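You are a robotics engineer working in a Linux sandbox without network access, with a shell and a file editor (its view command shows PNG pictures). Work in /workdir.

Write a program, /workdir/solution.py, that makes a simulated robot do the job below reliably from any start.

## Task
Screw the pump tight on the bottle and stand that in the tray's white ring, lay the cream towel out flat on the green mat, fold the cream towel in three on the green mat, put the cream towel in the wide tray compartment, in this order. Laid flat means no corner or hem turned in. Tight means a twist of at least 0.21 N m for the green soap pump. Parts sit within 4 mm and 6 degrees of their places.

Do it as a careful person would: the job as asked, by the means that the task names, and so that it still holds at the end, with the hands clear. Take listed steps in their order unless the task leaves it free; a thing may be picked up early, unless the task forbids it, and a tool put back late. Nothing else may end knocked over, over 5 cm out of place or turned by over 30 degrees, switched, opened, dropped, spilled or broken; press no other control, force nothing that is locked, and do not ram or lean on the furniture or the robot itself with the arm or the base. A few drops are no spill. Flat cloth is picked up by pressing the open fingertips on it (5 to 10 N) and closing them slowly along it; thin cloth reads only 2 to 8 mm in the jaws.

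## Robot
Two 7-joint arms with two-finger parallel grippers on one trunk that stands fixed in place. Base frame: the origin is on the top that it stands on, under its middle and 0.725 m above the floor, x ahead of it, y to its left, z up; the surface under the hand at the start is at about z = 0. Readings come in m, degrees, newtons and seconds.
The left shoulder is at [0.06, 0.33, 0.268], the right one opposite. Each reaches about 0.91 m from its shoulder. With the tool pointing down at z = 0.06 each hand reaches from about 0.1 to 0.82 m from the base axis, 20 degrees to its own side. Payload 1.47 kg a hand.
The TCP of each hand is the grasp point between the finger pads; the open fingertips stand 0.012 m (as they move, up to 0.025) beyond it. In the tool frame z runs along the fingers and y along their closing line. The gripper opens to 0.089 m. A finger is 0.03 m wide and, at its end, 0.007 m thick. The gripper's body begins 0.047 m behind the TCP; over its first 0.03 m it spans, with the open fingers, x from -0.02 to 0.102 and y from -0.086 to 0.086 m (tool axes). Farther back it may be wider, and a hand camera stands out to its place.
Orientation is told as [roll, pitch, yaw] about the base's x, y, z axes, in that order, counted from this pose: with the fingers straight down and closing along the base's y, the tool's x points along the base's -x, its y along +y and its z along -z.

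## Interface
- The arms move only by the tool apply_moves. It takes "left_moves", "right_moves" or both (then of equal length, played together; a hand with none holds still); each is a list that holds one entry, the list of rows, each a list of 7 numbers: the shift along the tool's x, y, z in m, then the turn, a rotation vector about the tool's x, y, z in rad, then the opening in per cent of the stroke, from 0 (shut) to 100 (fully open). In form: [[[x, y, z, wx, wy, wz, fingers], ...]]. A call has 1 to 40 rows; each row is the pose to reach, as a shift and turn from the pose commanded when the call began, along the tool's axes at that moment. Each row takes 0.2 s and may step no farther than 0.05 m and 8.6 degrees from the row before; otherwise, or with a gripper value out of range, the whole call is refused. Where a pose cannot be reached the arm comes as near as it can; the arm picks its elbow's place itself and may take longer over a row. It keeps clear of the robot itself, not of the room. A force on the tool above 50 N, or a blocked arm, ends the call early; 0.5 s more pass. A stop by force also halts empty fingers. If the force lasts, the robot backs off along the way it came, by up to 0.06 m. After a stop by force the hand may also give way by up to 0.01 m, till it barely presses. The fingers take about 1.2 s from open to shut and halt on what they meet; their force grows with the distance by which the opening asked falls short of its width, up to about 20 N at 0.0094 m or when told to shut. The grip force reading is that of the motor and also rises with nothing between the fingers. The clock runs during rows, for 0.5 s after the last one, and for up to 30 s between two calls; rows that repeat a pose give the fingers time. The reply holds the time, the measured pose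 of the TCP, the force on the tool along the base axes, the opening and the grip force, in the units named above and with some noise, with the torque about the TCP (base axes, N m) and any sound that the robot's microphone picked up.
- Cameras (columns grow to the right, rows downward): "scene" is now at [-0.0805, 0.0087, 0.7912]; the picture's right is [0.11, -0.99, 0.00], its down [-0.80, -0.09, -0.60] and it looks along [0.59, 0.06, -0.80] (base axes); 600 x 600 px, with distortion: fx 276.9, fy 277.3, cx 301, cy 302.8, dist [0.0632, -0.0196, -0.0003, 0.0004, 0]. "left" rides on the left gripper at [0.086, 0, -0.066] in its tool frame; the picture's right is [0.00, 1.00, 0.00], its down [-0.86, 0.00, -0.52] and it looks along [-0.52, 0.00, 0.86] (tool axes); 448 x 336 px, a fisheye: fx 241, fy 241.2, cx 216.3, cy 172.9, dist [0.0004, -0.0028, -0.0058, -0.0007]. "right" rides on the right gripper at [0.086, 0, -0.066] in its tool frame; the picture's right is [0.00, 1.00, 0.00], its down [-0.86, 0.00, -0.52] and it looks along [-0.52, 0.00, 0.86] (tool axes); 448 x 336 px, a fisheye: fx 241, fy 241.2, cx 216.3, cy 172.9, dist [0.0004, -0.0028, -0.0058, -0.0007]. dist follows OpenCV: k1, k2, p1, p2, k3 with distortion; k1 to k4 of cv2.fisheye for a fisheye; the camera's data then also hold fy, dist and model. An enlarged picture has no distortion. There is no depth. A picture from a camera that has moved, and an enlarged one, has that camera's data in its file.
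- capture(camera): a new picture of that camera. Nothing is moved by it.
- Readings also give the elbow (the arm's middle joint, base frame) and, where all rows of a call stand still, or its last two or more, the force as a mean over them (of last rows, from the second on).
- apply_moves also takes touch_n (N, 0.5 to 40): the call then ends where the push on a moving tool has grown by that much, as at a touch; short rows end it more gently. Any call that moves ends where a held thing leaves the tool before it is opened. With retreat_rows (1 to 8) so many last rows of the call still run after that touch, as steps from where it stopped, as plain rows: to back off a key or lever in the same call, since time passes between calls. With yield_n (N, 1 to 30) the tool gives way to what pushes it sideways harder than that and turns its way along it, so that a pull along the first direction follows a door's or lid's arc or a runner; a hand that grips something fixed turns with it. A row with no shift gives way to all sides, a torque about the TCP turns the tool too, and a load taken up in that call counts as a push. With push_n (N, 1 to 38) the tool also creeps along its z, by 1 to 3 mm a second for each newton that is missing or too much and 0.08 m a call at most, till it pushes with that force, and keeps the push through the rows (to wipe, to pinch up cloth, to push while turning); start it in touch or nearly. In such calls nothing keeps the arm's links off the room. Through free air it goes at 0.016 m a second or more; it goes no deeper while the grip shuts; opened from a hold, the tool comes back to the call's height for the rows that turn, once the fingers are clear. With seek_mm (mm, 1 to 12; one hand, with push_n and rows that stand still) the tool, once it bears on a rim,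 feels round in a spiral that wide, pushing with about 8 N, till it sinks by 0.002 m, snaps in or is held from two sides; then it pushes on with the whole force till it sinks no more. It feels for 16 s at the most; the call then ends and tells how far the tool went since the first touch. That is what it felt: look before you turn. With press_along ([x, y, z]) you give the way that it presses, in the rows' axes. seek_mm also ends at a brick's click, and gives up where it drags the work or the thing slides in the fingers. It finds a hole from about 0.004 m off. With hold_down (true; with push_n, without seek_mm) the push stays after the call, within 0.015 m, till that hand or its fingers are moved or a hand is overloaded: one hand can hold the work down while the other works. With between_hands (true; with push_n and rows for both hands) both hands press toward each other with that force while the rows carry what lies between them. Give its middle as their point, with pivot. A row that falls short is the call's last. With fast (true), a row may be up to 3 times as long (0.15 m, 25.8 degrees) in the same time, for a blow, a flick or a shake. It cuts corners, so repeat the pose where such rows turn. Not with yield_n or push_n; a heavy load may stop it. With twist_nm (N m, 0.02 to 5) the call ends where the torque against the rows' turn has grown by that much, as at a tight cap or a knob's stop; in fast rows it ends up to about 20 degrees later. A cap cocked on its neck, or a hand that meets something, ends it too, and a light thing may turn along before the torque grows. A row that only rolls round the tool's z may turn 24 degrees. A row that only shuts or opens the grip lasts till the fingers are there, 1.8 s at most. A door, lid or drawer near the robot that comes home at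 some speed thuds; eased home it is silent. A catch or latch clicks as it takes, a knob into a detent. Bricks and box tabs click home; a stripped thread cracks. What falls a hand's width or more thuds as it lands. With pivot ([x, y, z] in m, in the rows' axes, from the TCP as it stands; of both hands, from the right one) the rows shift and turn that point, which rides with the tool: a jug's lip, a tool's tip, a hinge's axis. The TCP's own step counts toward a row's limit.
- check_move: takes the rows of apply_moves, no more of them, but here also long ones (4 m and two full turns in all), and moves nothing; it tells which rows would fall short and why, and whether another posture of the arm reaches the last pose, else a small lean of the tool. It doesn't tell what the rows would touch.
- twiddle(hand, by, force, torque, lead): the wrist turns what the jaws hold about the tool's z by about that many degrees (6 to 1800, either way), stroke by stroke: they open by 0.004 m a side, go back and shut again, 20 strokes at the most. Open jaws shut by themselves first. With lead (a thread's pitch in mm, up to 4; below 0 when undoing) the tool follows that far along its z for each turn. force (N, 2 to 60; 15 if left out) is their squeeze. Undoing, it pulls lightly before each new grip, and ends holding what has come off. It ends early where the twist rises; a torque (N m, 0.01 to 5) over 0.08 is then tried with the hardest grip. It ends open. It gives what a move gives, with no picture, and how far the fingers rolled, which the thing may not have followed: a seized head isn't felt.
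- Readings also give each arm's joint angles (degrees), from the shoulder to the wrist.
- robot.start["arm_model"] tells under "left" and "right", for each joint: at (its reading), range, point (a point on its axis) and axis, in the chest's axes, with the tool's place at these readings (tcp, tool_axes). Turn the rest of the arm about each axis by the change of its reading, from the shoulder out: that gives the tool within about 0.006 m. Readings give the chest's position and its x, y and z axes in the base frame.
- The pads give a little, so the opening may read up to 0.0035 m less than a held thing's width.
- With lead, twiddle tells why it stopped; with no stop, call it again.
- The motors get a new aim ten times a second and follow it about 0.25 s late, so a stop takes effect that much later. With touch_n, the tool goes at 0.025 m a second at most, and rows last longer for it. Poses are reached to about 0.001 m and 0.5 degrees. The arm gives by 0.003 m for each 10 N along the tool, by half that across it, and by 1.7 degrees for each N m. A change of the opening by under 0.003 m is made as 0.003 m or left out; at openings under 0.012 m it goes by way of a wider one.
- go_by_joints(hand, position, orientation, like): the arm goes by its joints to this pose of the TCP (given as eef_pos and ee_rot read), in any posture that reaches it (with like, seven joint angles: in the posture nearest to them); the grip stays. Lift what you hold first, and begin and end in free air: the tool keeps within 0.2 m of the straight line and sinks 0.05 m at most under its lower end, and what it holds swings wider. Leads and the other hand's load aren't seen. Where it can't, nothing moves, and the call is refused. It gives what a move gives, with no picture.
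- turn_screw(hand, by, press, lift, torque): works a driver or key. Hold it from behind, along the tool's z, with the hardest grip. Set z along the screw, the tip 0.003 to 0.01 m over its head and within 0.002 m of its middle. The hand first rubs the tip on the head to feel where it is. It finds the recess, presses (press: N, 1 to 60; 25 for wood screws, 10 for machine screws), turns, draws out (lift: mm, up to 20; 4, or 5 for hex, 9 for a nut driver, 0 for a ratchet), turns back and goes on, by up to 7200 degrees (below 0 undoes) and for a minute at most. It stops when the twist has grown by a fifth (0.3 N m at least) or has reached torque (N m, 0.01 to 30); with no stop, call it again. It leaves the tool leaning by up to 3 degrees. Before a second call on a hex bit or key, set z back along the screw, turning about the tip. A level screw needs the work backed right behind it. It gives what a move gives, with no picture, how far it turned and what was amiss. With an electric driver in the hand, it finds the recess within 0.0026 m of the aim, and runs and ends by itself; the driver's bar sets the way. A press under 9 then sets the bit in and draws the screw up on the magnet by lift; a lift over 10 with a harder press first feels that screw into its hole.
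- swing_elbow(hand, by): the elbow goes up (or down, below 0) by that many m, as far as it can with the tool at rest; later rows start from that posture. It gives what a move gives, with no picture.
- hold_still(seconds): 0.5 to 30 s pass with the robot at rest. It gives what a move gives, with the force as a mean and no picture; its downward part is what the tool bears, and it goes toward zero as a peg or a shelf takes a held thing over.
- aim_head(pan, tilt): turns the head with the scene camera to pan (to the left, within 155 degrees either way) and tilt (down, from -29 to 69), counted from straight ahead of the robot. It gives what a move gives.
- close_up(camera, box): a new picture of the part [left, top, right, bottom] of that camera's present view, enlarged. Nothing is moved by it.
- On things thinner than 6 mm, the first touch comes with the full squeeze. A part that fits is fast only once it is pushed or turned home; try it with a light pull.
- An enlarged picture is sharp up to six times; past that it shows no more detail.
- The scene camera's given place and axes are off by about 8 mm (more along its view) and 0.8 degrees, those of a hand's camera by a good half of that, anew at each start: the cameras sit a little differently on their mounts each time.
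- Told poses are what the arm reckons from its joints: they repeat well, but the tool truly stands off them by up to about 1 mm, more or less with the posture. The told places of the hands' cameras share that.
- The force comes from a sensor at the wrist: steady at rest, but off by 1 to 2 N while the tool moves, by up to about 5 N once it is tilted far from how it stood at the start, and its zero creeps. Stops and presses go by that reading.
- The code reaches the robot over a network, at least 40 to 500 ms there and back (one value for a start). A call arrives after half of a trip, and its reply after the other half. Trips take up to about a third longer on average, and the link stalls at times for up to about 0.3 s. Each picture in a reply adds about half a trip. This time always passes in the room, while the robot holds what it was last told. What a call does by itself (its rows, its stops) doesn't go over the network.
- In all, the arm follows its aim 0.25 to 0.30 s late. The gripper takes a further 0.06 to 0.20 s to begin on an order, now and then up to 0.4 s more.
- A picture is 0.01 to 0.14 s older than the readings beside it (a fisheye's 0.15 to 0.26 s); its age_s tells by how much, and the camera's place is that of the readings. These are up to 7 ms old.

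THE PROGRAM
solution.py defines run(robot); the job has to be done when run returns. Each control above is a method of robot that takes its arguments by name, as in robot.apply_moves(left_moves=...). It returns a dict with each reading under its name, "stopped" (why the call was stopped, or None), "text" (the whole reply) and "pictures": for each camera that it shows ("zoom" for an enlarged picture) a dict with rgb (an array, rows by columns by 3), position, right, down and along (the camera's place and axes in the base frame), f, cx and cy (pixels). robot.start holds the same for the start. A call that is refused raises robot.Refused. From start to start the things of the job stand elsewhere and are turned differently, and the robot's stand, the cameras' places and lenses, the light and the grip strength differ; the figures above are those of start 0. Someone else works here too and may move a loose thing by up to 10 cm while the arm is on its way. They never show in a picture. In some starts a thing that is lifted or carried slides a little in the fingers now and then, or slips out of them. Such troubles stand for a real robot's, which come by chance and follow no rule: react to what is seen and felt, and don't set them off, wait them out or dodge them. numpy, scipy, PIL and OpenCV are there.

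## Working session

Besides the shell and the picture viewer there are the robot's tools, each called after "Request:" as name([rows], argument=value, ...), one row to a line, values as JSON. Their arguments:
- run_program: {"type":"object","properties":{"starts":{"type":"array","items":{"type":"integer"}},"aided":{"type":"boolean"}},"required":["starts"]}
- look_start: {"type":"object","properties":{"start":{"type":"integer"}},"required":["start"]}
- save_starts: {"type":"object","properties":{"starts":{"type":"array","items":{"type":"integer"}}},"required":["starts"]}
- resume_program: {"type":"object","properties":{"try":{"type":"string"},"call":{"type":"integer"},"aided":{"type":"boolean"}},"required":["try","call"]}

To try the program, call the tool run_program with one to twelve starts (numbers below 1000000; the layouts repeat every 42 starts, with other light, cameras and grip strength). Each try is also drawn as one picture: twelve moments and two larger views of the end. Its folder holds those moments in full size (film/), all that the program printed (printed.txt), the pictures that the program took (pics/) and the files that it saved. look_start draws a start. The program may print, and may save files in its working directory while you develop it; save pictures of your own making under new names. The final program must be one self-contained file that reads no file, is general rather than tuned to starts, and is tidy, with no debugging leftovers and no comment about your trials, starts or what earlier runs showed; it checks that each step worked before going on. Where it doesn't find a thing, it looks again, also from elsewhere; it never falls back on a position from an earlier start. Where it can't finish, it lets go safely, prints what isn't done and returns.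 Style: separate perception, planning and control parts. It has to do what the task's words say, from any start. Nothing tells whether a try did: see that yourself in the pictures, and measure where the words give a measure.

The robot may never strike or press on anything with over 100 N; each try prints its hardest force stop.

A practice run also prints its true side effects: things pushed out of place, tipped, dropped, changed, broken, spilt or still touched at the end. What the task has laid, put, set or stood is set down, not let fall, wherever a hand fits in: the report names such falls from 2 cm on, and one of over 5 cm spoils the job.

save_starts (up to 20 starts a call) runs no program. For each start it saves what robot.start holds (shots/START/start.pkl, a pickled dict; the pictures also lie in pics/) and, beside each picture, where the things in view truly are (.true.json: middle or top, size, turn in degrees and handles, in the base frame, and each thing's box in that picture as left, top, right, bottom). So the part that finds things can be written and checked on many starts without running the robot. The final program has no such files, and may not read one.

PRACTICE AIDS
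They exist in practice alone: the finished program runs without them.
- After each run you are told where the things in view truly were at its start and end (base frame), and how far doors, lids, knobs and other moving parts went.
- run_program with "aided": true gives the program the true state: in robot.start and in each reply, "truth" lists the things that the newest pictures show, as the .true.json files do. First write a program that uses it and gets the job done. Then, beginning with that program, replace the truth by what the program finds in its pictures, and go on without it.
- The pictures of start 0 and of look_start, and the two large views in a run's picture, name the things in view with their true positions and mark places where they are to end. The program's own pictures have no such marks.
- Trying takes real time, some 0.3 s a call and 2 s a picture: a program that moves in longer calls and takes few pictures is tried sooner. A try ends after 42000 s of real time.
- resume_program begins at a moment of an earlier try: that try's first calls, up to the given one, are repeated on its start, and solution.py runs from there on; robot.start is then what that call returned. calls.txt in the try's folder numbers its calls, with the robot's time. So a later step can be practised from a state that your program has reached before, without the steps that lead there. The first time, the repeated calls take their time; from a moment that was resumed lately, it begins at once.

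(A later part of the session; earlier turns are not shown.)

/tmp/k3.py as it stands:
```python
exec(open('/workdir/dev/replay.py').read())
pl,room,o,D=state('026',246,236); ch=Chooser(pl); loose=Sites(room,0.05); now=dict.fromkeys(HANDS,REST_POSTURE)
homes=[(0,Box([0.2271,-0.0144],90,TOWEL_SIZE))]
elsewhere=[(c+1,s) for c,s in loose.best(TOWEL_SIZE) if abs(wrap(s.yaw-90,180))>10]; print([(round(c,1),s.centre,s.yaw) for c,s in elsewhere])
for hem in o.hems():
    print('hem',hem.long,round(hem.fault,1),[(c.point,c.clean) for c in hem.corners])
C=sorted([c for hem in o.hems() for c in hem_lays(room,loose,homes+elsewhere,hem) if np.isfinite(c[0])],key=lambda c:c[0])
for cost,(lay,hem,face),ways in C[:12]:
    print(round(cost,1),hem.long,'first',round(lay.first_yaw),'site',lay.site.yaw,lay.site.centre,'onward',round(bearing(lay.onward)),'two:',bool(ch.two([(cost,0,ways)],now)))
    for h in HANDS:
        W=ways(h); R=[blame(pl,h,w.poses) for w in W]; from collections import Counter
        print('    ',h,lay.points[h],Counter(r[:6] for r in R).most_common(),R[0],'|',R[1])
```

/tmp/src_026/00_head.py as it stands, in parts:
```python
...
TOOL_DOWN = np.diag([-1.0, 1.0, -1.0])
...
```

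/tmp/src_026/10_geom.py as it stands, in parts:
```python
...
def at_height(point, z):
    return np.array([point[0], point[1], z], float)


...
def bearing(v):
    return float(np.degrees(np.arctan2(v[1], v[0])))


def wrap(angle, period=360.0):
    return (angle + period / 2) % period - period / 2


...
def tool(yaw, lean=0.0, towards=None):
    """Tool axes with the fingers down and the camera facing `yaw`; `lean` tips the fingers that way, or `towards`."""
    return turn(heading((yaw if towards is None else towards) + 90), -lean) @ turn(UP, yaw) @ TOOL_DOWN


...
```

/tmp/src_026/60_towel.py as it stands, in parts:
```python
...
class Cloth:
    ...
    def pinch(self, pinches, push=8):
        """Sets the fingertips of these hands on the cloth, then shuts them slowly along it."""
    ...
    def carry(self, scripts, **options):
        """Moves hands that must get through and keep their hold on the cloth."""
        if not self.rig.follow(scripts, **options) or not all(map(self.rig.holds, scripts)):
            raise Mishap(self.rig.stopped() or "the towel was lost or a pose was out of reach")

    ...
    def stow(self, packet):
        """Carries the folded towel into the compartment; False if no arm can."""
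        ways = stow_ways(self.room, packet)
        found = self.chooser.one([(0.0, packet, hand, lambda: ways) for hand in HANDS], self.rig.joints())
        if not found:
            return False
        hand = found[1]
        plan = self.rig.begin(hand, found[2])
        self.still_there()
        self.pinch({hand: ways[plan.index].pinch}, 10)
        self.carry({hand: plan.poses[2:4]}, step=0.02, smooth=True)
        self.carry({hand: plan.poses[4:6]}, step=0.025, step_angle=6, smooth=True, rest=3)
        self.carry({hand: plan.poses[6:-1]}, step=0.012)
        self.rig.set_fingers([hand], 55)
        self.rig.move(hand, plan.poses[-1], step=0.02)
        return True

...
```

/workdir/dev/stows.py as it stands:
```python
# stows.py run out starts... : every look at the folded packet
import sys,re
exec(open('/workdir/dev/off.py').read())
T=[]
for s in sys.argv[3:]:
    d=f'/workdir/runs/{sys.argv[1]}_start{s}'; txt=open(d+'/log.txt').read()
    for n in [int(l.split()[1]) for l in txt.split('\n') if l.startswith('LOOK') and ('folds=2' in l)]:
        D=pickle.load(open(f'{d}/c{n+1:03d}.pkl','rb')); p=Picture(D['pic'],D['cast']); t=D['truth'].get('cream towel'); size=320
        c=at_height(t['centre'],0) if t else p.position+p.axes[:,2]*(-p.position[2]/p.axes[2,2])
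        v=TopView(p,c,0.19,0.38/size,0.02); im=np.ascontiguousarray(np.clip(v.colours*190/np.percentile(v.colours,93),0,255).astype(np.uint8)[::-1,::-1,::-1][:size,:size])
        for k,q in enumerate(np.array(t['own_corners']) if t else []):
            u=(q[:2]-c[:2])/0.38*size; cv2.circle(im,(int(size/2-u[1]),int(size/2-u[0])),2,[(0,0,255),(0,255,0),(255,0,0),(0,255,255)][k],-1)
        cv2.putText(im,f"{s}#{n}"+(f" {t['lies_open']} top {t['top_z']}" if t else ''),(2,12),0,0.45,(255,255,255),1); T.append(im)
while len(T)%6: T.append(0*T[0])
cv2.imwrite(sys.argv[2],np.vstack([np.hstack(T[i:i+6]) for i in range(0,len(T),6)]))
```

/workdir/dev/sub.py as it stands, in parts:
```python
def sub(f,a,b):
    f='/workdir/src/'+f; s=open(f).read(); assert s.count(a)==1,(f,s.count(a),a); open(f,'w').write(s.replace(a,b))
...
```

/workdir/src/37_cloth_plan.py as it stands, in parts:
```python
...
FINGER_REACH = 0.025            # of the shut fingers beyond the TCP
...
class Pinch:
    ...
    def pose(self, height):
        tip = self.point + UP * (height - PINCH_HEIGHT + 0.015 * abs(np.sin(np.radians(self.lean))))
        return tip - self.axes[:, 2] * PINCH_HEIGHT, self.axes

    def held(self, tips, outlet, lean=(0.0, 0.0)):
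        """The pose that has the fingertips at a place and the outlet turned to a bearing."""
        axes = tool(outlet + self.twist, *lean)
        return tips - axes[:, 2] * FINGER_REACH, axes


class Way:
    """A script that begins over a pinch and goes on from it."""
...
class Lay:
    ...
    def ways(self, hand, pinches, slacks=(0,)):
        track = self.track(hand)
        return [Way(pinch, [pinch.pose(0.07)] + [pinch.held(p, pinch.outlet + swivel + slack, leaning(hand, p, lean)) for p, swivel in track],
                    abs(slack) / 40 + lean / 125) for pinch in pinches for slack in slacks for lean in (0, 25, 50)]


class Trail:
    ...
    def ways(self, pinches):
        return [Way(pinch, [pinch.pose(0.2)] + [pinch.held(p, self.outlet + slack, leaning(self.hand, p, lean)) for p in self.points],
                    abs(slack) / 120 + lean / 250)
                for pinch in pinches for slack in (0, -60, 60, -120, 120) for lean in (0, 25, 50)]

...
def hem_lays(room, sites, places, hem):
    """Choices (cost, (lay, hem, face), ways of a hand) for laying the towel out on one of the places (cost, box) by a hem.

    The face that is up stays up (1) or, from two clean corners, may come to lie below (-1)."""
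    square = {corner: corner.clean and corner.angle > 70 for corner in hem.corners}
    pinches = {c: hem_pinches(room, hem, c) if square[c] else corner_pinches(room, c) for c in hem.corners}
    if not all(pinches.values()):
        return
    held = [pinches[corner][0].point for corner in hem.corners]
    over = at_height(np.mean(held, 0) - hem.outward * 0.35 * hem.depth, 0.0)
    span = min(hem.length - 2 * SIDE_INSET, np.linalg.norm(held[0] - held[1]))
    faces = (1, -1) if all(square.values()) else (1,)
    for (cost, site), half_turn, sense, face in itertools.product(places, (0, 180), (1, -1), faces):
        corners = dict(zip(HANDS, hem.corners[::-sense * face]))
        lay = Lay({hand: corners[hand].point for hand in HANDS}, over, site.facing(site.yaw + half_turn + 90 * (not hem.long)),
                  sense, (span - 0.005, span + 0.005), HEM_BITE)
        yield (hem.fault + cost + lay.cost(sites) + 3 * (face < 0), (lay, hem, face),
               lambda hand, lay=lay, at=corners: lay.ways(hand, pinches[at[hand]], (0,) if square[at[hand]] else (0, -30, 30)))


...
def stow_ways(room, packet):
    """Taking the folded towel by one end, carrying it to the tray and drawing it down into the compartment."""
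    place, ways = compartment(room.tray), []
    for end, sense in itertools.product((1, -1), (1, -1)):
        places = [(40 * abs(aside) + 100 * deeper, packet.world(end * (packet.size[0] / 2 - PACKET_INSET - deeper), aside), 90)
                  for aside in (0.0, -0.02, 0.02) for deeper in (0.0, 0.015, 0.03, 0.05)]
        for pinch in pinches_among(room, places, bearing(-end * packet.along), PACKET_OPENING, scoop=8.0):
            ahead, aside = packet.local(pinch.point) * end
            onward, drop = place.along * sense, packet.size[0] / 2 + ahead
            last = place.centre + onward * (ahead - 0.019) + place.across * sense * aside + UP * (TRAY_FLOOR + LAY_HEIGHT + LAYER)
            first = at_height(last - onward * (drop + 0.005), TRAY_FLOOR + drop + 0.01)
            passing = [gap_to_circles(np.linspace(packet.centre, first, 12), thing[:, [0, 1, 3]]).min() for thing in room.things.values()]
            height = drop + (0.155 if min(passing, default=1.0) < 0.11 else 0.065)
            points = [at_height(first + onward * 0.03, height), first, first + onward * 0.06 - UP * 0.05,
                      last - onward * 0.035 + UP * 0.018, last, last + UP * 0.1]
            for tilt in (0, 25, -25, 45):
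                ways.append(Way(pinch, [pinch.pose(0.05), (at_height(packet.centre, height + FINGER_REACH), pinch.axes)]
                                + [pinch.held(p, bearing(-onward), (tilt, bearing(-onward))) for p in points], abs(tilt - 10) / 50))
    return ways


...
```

```bash
cd /workdir; for d in runs/025_start* runs/026_start*; do s=${d##*start}; echo "== $d layout $((s%42))"; grep -E "^LOOK|^LAY|^ENTER (fold|stow)" $d/log.txt | sed -E 's/^LOOK ([0-9]+) Outline\(area=([0-9.]+).*folds=([0-9]).*/[\2]/; s/^LAY Box\(\[ *([0-9.]+) +(-?[0-9.]+) *\],([0-9.-]+),\[([0-9.]+) .*\) (.*) span .* onward (.*)/L\4:\5>\6/; s/^ENTER fold.*/F/; s/^ENTER stow.*/S/; s/L0.48/D/; s/L0.418/L/; s/L0.257/s/' | tr '\n' ' '; echo; done
```

```text
== runs/025_start126 layout 0
[0.32] [0.32] [0.33] D:59>60>150 [0.37] D:53>60>-30 [0.55] L:31>90>-180 [0.90] s:2>90>0 [1.00] F [0.65] F [0.35] S [0.34] 
== runs/025_start127 layout 1
[0.31] [0.31] D:83>90>-0 [0.52] L:61>90>180 [0.90] L:96>90>-0 [1.00] F [0.64] F [0.36] S [0.36] 
== runs/025_start128 layout 2
[0.32] [0.33] D:-5>-0>90 [0.56] L:148>90>180 [0.91] s:2>90>-0 [0.99] F [0.64] F [0.35] S [0.35] 
== runs/025_start131 layout 5
[0.32] [0.32] D:81>90>-0 [0.55] L:58>90>180 [0.90] L:98>90>-0 [0.99] L:90>90>180 [0.97] L:88>90>-0 [0.99] D:96>90>-0 [0.57] L:54>90>180 [0.89] L:98>90>-0 [0.98] L:94>90>180 [0.94] L:83>90>-0 [0.92] L:88>90>-0 [0.90] D:90>90>-0 [0.52] L:64>90>180 [0.88] L:92>90>-0 [0.99] L:90>90>180 [0.97] F [0.63] F [0.35] S 
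== runs/025_start136 layout 10
[0.31] [0.32] D:94>90>0 [0.50] L:122>90>-180 [0.53] D:74>90>0 [0.59] L:59>90>-180 [0.82] L:107>90>0 [0.97] L:93>90>-180 [0.99] F [0.65] F [0.34] S [0.33] 
== runs/025_start137 layout 11
[0.35] [0.35] D:70>90>180 [0.56] L:60>90>-0 [0.92] L:99>90>180 [1.00] F [0.67] F [0.34] S [0.36] S [0.35] 
== runs/025_start143 layout 17
[0.33] [0.34] D:86>84>-6 [0.50] L:56>60>150 [0.82] L:62>84>-6 [1.00] F [0.99] F [0.99] s:171>150>60 [1.01] F [0.65] F [0.34] S [0.37] 
== runs/025_start145 layout 19
[0.31] [0.32] D:92>84>-6 [0.53] L:54>75>165 [0.93] L:76>75>-15 [0.99] F [0.65] F [0.34] S [0.35] 
== runs/025_start153 layout 27
[0.31] [0.31] D:77>90>0 [0.60] L:57>90>-180 [0.94] L:96>90>-180 [0.83] L:88>90>0 [0.99] F [0.98] L:90>90>-180 [0.99] F [0.64] F [0.35] S [0.41] S [0.37] 
== runs/025_start154 layout 28
[0.31] [0.31] D:-4>0>90 [0.52] L:150>180>-90 [0.76] s:84>90>0 [1.00] F [0.65] F [0.33] S [0.33] 
== runs/025_start162 layout 36
[0.32] [0.32] D:80>90>-0 [0.57] L:56>90>180 [0.94] L:95>90>-0 [0.98] L:94>90>180 [0.98] F [0.98] L:85>90>-0 [0.99] D:80>90>-0 [0.52] L:58>90>180 [0.91] L:101>90>-0 [0.99] F [0.64] F [0.35] S [0.34] 
== runs/025_start167 layout 41
[0.32] [0.33] D:84>90>-0 [0.59] L:56>90>180 [0.90] L:98>90>-0 [0.95] L:89>90>180 [0.99] F [0.99] F [0.66] F [0.34] S [0.34] 
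== runs/026_start215 layout 5
[0.32] [0.32] D:85>90>-0 [0.59] L:55>90>180 [0.91] L:97>90>-0 [0.99] L:94>90>180 [0.98] L:85>90>-0 [0.99] F [0.70] F [0.34] S [0.38] 
== runs/026_start220 layout 10
[0.31] [0.31] D:85>90>-0 [0.61] L:58>90>180 [0.78] L:88>90>180 [0.84] L:105>90>-0 [0.98] F [0.69] F [0.36] S [0.30] 
== runs/026_start221 layout 11
[0.35] [0.35] D:79>90>180 [0.53] L:58>90>-0 [0.94] L:96>90>180 [1.00] F [0.69] F [0.35] S [0.31] S [0.36] 
== runs/026_start222 layout 12
[0.31] [0.31] D:177>180>-90 [0.50] D:182>180>-90 [0.43] L:146>180>90 [0.94] s:88>90>180 [1.00] F [0.68] F [0.35] S [0.35] 
== runs/026_start225 layout 15
[0.32] [0.32] D:99>90>-0 [0.57] s:32>150>-120 [0.60] L:68>90>-0 [0.99] F [0.69] F [0.35] S [0.39] S [0.36] 
== runs/026_start227 layout 17
[0.33] [0.34] D:90>84>-6 [0.54] s:89>-6>-96 [0.47] D:83>84>-6 [0.40] L:66>84>-6 [0.77] L:77>84>174 [1.00] F [0.68] F [0.36] S [0.38] 
== runs/026_start229 layout 19
[0.31] [0.31] D:80>84>-6 [0.56] L:51>90>180 [0.89] L:97>60>-30 [0.99] F s:149>150>60 [0.99] F [0.69] F [0.34] S [0.34] S [0.36] 
== runs/026_start234 layout 24
[0.32] [0.33] D:91>90>-0 [0.53] L:120>90>180 [0.67] L:90>90>180 [0.78] s:177>150>60 [1.00] F [0.69] F [0.35] S [0.32] 
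== runs/026_start237 layout 27
[0.31] [0.31] D:89>90>180 [0.48] L:64>60>-30 [0.86] L:69>90>180 [0.99] F [0.67] F [0.36] S [0.38] S [0.38] S [0.37] [0.37] D:85>90>180 
== runs/026_start240 layout 30
[0.32] [0.33] D:129>135>-135 [0.53] L:108>-0>-90 [0.96] s:90>90>-0 [1.00] F [0.69] F [0.35] S [0.36] 
== runs/026_start246 layout 36
[0.32] [0.32] D:95>90>180 [0.54] D:99>90>180 [0.57] D:96>90>180 [0.59] D:91>90>180 [0.60] D:86>90>180 [0.57] D:107>90>180 [0.57] D:102>90>180 
== runs/026_start251 layout 41
[0.32] [0.33] D:98>90>-0 [0.49] L:58>90>180 [0.89] L:103>90>-0 [0.92] D:77>90>-0 [0.58] D:76>90>-0 [0.62] L:57>90>180 [0.87] L:101>90>-0 [0.96] L:90>90>180 [0.99] F [0.69] F [0.37] S 
```

```bash
cd /workdir; python3 - <<'E'
exec(open('/workdir/dev/sub.py').read())
sub('37_cloth_plan.py','''    The face that is up stays up (1) or, from two clean corners, may come to lie below (-1)."""''','''    The face that is up stays up (1) or, if need be, comes to lie below (-1)."""''')
sub('37_cloth_plan.py','''    faces = (1, -1) if all(square.values()) else (1,)
    for (cost, site), half_turn, sense, face in itertools.product(places, (0, 180), (1, -1), faces):''','''    for (cost, site), half_turn, sense, face in itertools.product(places, (0, 180), (1, -1), (1, -1)):''')
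sub('37_cloth_plan.py','''+ 3 * (face < 0), (lay, hem, face),''','''+ (face < 0) * (3 if all(square.values()) else 5), (lay, hem, face),''')
E
python3 /tmp/k3.py | grep -v "^    " | head -8; python3 dev/stows.py 026 /tmp/a.png 220 221 225 229 234 237 251 215 222 227 240; for s in 220 221 225 229 234 237 251 215 222 227 240; do echo "== $s"; awk '/^ENTER stow/,/^LEAVE stow/' runs/026_start$s/log.txt | grep -E "ENTER stow|apply" | sed -E 's/ T=\[[^]]*\]//; s/ F=\[[^]]*\]//; s/,.press_along.: \[[^]]*\]//; s/ t=[0-9.\/]+//' | awk '/ENTER/{print; k=0; next} {k++; if(k==3||k>=5&&k<=7) print}' | cut -c1-140; done
```

```text
[]
hem True 1.0 [(array([ 0.1325, -0.2468,  0.    ]), False), (array([0.3252, 0.1076, 0.    ]), np.True_)]
hem False 6.5 [(array([0.3252, 0.1076, 0.    ]), np.True_), (array([0.1065, 0.2239, 0.    ]), np.True_)]
hem False 6.7 [(array([ 0.1316, -0.2501,  0.    ]), np.False_), (array([ 0.3209, -0.0954,  0.    ]), np.True_)]
3.1 True first 61 site 90.0 [ 0.2271 -0.0144  0.    ] onward 0 two: False
11.0 False first 152 site 180.0 [ 0.2271 -0.0144  0.    ] onward 90 two: False
11.5 True first 61 site 90.0 [ 0.2271 -0.0144  0.    ] onward 180 two: True
11.7 False first 39 site 360.0 [ 0.2271 -0.0144  0.    ] onward -90 two: False
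== 220
ENTER stow (Box([ 0.2666 -0.0173],177.3,[0.2696 0.1435]))
#305 apply {'push_n': 10} l p=[0.1428,-0.0229,0.034] r=[-9.5,-24.4,91.2] g=0.012/25.1
#307 apply  l p=[0.2666,-0.0157,0.3475] r=[-8.8,-24.8,91.2] g=0.0108/23.0
#308 apply  l p=[0.7121,0.0064,0.2943] r=[-24.7,0.0,79.7] g=0.0104/21.5
#309 apply  l p=[0.4559,0.054,0.0434] r=[-25.5,0.0,79.3] g=0.0104/21.8
== 221
ENTER stow (Box([0.5287 0.0054],0.2,[0.2724 0.1373]))
#279 apply {'push_n': 10} r p=[0.656,-0.0004,0.0344] r=[-8.8,24.8,-93.4] g=0.0103/27.3
#281 apply  r p=[0.5286,0.0047,0.4379] r=[-8.9,24.9,-93.5] g=0.0095/25.1
#282 apply  r p=[0.1731,-0.1499,0.3009] r=[0.2,-0.1,-9.3] g=0.0065/16.3
#283 apply  r p=[0.2149,0.1098,0.0453] r=[-0.6,-0.1,-9.2] g=0.0072/17.9
ENTER stow (Box([0.2174 0.0019],90.7,[0.2417 0.1394]))
#297 apply {'push_n': 10} l p=[0.2201,-0.0917,0.0373] r=[-8.7,0.0,-179.1] g=0.0156/23.7
#299 apply  l p=[0.2169,0.0024,0.394] r=[-7.7,0.1,-179.1] g=0.0122/25.7
#300 apply  l p=[0.2213,0.1503,0.2542] r=[-0.2,0.0,170.7] g=0.0118/25.3
#301 apply  l p=[0.1861,-0.0657,0.0457] r=[0.0,-0.2,170.8] g=0.0118/25.8
== 225
ENTER stow (Box([ 0.2193 -0.0226],0.7,[0.268  0.1373]))
#241 apply {'push_n': 10} r p=[0.3474,-0.0183,0.0336] r=[-7.6,0.4,-89.0] g=0.0133/24.6
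#243 apply  r p=[0.219,-0.024,0.345] r=[-8.2,0.2,-89.5] g=0.0115/19.6
#244 apply  r p=[0.6526,-0.0176,0.2942] r=[-25.0,0.1,125.9] g=0.0085/11.1
#245 apply  r p=[0.4422,-0.1713,0.0438] r=[-25.0,0.1,125.9] g=0.0085/11.0
ENTER stow (Box([ 0.5504 -0.1178],21.2,[0.2672 0.1503]))
#257 apply {'push_n': 10} r p=[0.4563,-0.1537,0.037] r=[9.9,-0.1,-68.8] g=0.0141/27.1
#259 apply  r p=[0.553,-0.1162,0.4142] r=[6.9,0.1,-68.8] g=0.0129/23.5
#260 apply  r p=[0.6523,-0.0189,0.2775] r=[24.9,-0.1,-54.2] g=0.0126/23.1
#261 apply  r p=[0.4545,-0.1621,0.0428] r=[25.2,-0.1,-54.2] g=0.0129/23.7
== 229
ENTER stow (Box([ 0.2454 -0.017 ],152.8,[0.2654 0.1364]))
#294 apply {'push_n': 10} r p=[0.1378,0.0423,0.0312] r=[8.3,0.4,-117.6] g=0.0148/24.3
#296 apply  r p=[0.2473,-0.0159,0.4322] r=[7.8,-0.3,-117.4] g=0.0118/16.9
#297 apply  r p=[0.4589,-0.305,0.2944] r=[0.1,0.1,152.3] g=0.0096/23.9
#298 apply  r p=[0.58,-0.0793,0.0468] r=[0.1,0.1,151.7] g=0.01/23.8
ENTER stow (Box([ 0.5537 -0.1708],68.7,[0.2615 0.1392]))
#310 apply {'push_n': 10} r p=[0.5199,-0.2656,0.0369] r=[-9.1,0.7,159.2] g=0.0141/23.4
#312 apply  r p=[0.5541,-0.1705,0.3209] r=[-7.4,-0.4,158.9] g=0.0126/19.8
#313 apply  r p=[0.6003,-0.0412,0.2722] r=[-25.0,0.3,151.9] g=0.0115/17.8
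#314 apply  r p=[0.4858,-0.2507,0.0428] r=[-25.0,-0.2,151.8] g=0.0115/17.8
== 234
ENTER stow (Box([ 0.2584 -0.0238],150.1,[0.2688 0.1368]))
#294 apply {'push_n': 10} r p=[0.1515,0.0408,0.0312] r=[8.5,0.2,-120.1] g=0.0136/26.6
#296 apply  r p=[0.2588,-0.0252,0.4361] r=[8.0,0.1,-119.8] g=0.0112/20.7
#297 apply  r p=[0.5288,-0.3923,0.2955] r=[0.2,-0.2,175.7] g=0.0105/18.3
#298 apply  r p=[0.5501,-0.1317,0.0465] r=[0.1,-0.1,175.8] g=0.0105/18.3
== 237
ENTER stow (Box([ 0.2165 -0.0214],176.6,[0.2675 0.1412]))
#273 apply {'push_n': 10} r p=[0.3406,-0.0266,0.0325] r=[-8.1,0.4,-93.0] g=0.0086/26.9
#275 apply  r p=[0.216,-0.0205,0.3445] r=[-7.9,-0.2,-93.7] g=0.0076/24.2
#276 apply  r p=[0.584,0.0053,0.2923] r=[-24.7,0.1,169.7] g=0.0068/21.3
#277 apply  r p=[0.5382,-0.2509,0.0427] r=[-25.5,0.0,169.7] g=0.0068/21.8
ENTER stow (Box([ 0.554  -0.1367],91.9,[0.27   0.1474]))
#289 apply {'push_n': 10} r p=[0.5798,-0.2408,0.0382] r=[-8.7,0.6,-177.6] g=0.0108/27.1
#291 apply  r p=[0.5541,-0.1372,0.329] r=[-7.4,-0.1,-178.2] g=0.0083/22.1
#292 apply  r p=[0.6047,0.0017,0.2811] r=[-25.1,0.2,169.5] g=0.0079/21.3
#293 apply  r p=[0.5603,-0.2413,0.0431] r=[-25.1,-0.2,169.7] g=0.0083/20.9
ENTER stow (Box([ 0.5727 -0.1311],68.6,[0.2738 0.1508]))
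#305 apply {'push_n': 10} r p=[0.5349,-0.2316,0.0377] r=[-8.8,0.5,159.0] g=0.0119/24.7
#307 apply  r p=[0.5733,-0.1315,0.3346] r=[-7.7,-0.4,158.7] g=0.0101/19.5
#308 apply  r p=[0.5857,0.0076,0.2837] r=[-24.9,0.4,169.5] g=0.0101/18.7
#309 apply  r p=[0.5393,-0.241,0.0425] r=[-25.0,-0.2,169.5] g=0.0101/18.5
== 251
ENTER stow (Box([ 0.2462 -0.013 ],0.0,[0.269 0.144]))
#376 apply {'push_n': 10} l p=[0.1228,-0.024,0.0343] r=[-9.5,-24.5,94.4] g=0.0136/25.6
#378 apply  l p=[0.2467,-0.0128,0.4369] r=[-8.7,-24.6,93.8] g=0.0128/23.6
#379 apply  l p=[0.632,0.1956,0.2948] r=[25.1,0.0,164.7] g=0.012/20.5
#380 apply  l p=[0.5659,-0.0532,0.0446] r=[24.6,0.1,165.5] g=0.012/21.0
== 215
ENTER stow (Box([ 0.207  -0.0242],179.7,[0.2609 0.1376]))
#349 apply {'push_n': 10} r p=[0.3275,-0.0226,0.0325] r=[-7.9,0.2,-90.1] g=0.0094/27.7
#351 apply  r p=[0.2085,-0.0234,0.3393] r=[-8.1,-0.2,-90.6] g=0.0076/22.0
#352 apply  r p=[0.3862,-0.1266,0.2875] r=[-0.2,0.2,-110.8] g=0.0076/22.2
#353 apply  r p=[0.6229,-0.2191,0.0455] r=[0.1,-0.3,-111.1] g=0.0076/23.0
== 222
ENTER stow (Box([0.3227 0.0004],92.8,[0.2614 0.1402]))
#298 apply {'push_n': 10} r p=[0.3321,-0.1186,0.0321] r=[-8.1,0.4,-177.0] g=0.0135/22.8
#300 apply  r p=[0.3229,0.0006,0.3385] r=[-7.8,0.1,-177.1] g=0.0125/19.6
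#301 apply  r p=[0.2361,-0.217,0.2818] r=[-45.1,-0.2,-169.6] g=0.0125/19.4
#302 apply  r p=[0.2824,-0.466,0.0379] r=[-45.2,0.1,-169.5] g=0.0125/19.5
== 227
ENTER stow (Box([ 0.1824 -0.0216],172.0,[0.2636 0.1439]))
#312 apply {'push_n': 10} r p=[0.3041,-0.0357,0.0322] r=[-7.8,0.2,-97.7] g=0.0127/28.0
#314 apply  r p=[0.1831,-0.0216,0.3418] r=[-8.1,-0.1,-97.7] g=0.0124/27.5
#315 apply  r p=[0.3341,-0.1524,0.2915] r=[0.2,-0.1,-106.1] g=0.0119/26.7
#316 apply  r p=[0.5788,-0.224,0.0445] r=[-0.1,0.3,-106.1] g=0.0119/26.7
== 240
ENTER stow (Box([0.3836 0.0054],90.0,[0.2623 0.1415]))
#279 apply {'push_n': 10} r p=[0.3859,0.1274,0.0327] r=[-8.3,-0.6,-0.3] g=0.0143/24.0
#281 apply  r p=[0.3845,0.0045,0.3375] r=[-7.8,0.4,0.0] g=0.0117/17.3
#282 apply  r p=[0.271,-0.2144,0.2906] r=[0.1,0.2,-155.6] g=0.0103/14.8
#283 apply  r p=[0.3735,-0.4475,0.0458] r=[-0.2,-0.4,-156.0] g=0.0117/16.7
```

View /tmp/a.png

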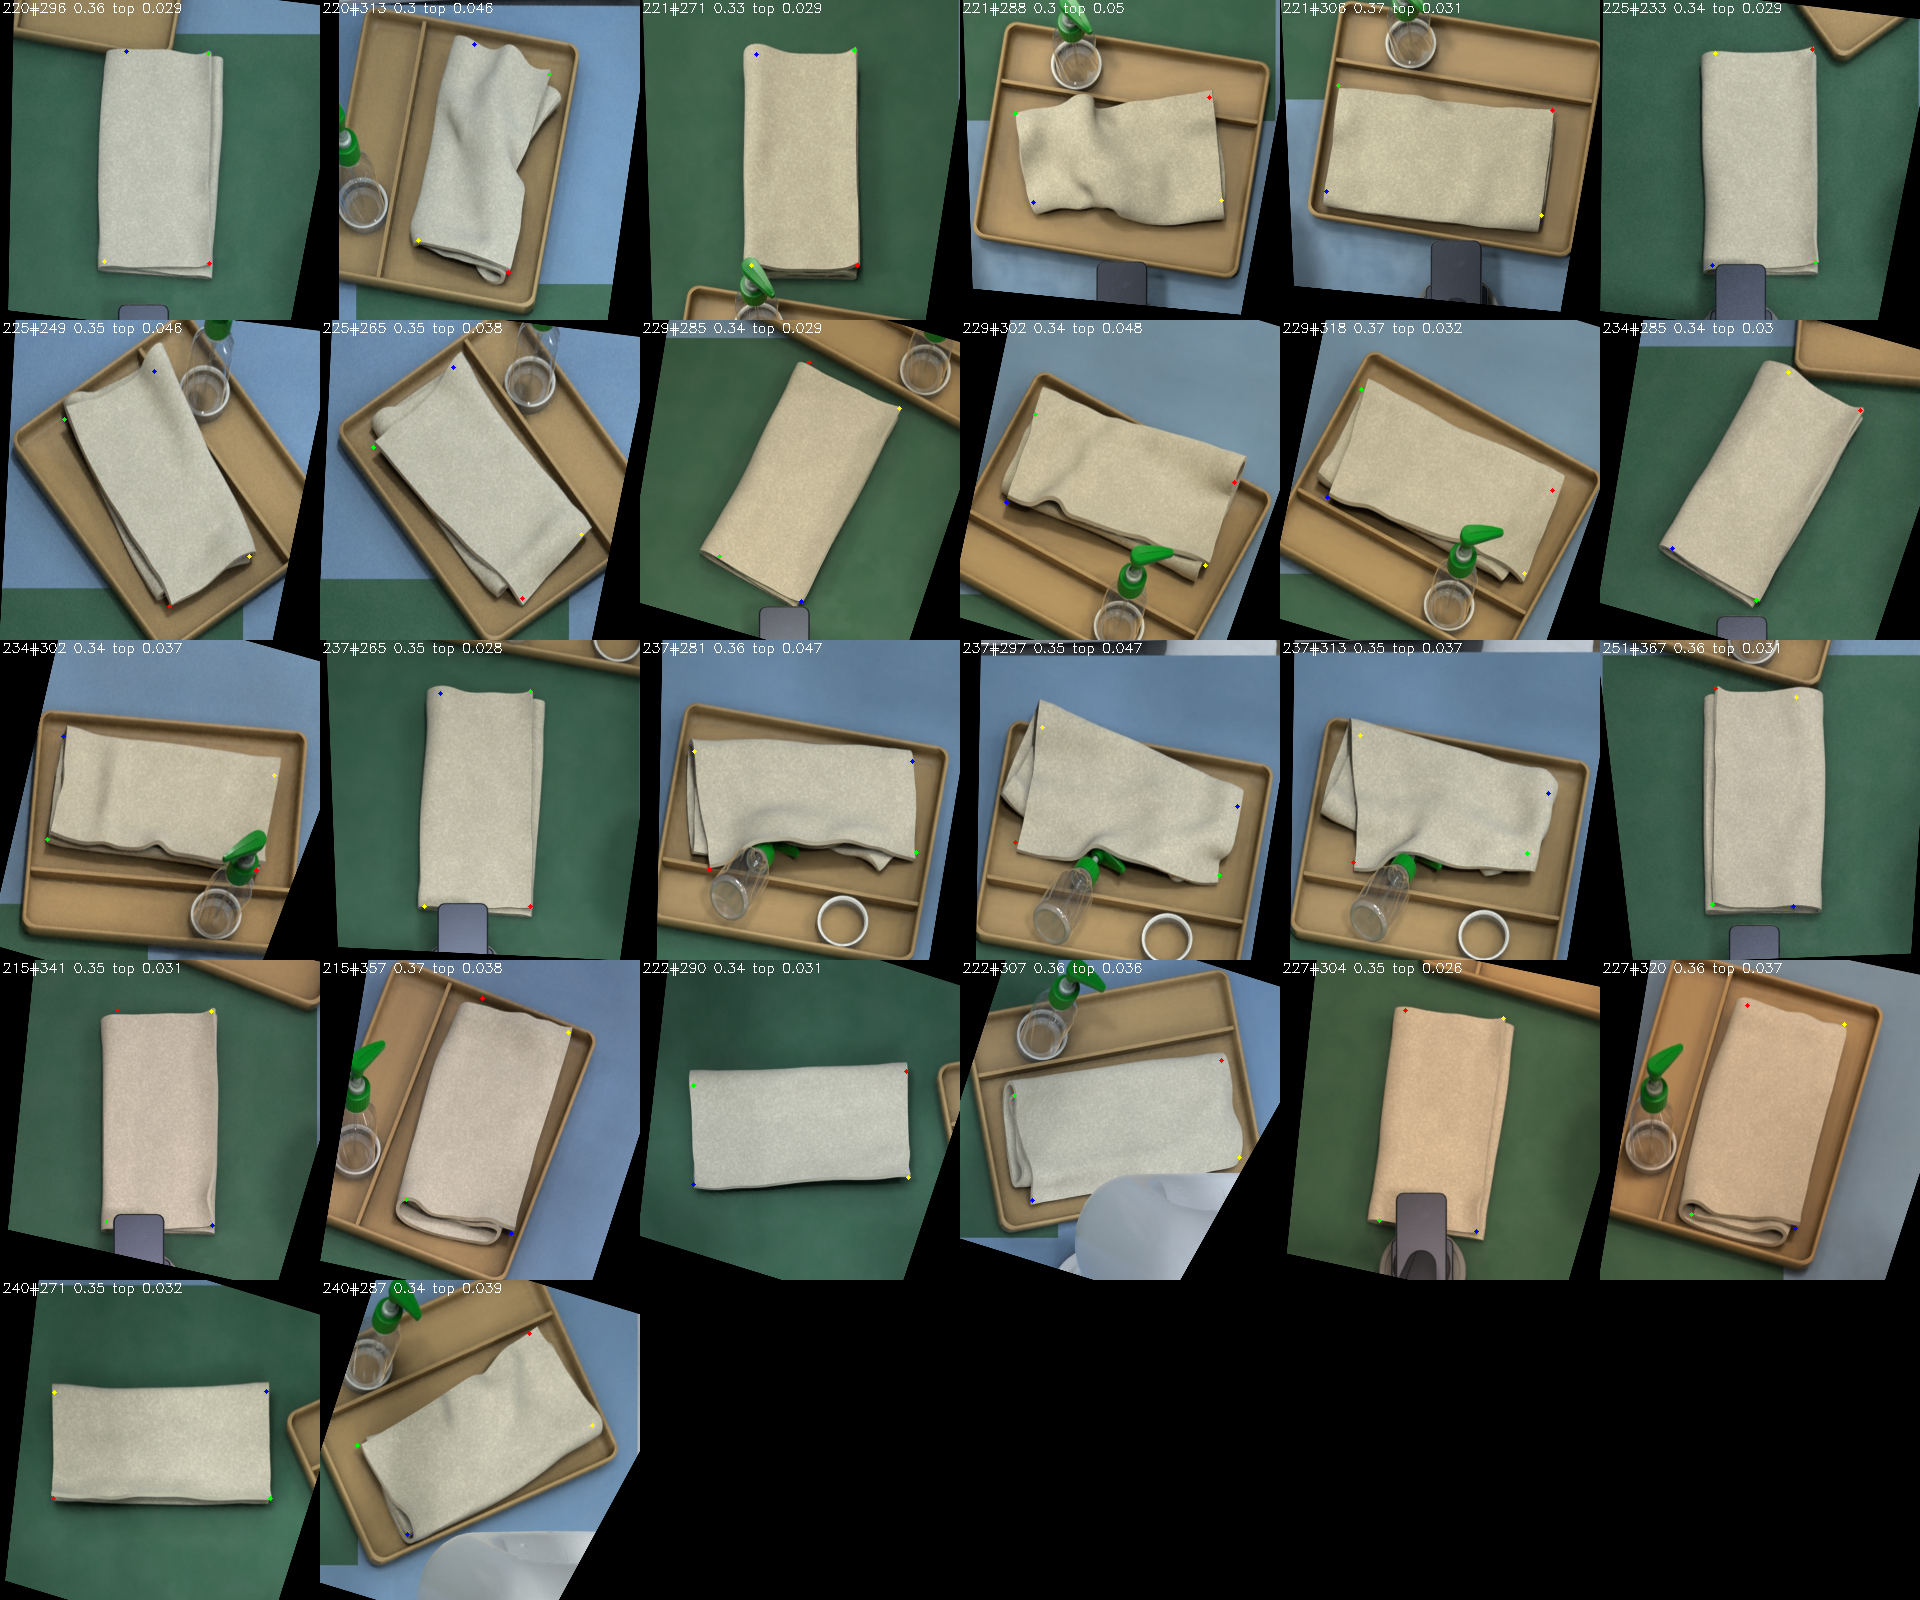

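```bash
cd /workdir; grep -h "towel done\|EXC" runs/02[3-6]_start*/printed.txt | cut -c1-80 | awk '{print $1,$2,$NF}' | sort | uniq -c; python3 - <<'E'
exec(open('/workdir/dev/sub.py').read())
sub('37_cloth_plan.py','''    def held(self, tips, outlet, lean=(0.0, 0.0)):
        """The pose that has the fingertips at a place and the outlet turned to a bearing."""
        axes = tool(outlet + self.twist, *lean)
''','''    def held(self, tips, outlet, lean=(0.0, 0.0), level=False):
        """The pose that has the fingertips at a place and the outlet turned to a bearing; `level` keeps the pinch's own lean."""
        axes = tool(outlet + self.twist, *lean) @ TOOL_DOWN @ tool(0, self.lean * level)
''')
sub('37_cloth_plan.py','''            points = [at_height(first + onward * 0.03, height), first,''','''            points = [at_height(first + onward * 0.01, height), first,''')
sub('37_cloth_plan.py','''            for tilt in (0, 25, -25, 45):
                ways.append(Way(pinch, [pinch.pose(0.05), (at_height(packet.centre, height + FINGER_REACH), pinch.axes)]
                                + [pinch.held(p, bearing(-onward), (tilt, bearing(-onward))) for p in points], abs(tilt - 10) / 50))
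''','''            lifted, outlet = [pinch.pose(0.05), (at_height(packet.centre, height + FINGER_REACH), pinch.axes)], bearing(-onward)
            for tilt, level in itertools.product((0, 25, -25, 45), (True, False) if pinch.lean else (True,)):
                ways.append(Way(pinch, lifted + [pinch.held(p, outlet, (tilt, outlet), level) for p in points],
                                abs(tilt - 10) / 50 + abs(wrap(outlet - pinch.outlet)) / 150 + 4 * (not level)))
''')
sub('60_towel.py','''        self.carry({hand: plan.poses[4:6]}, step=0.025, step_angle=6, smooth=True, rest=3)
        self.carry({hand: plan.poses[6:-1]}, step=0.012)
''','''        self.carry({hand: plan.poses[4:5]}, step=0.022, step_angle=5, smooth=True, rest=8)
        self.carry({hand: plan.poses[5:-1]}, step=0.012)
''')
E
```

```text
      1 EXC Failure('the stowed')
     12 EXC NameError("name defined")
      6 EXC RuntimeError('folded') RuntimeError('folded')
      9 EXC RuntimeError('limit') RuntimeError('limit')
     20 towel done True
```

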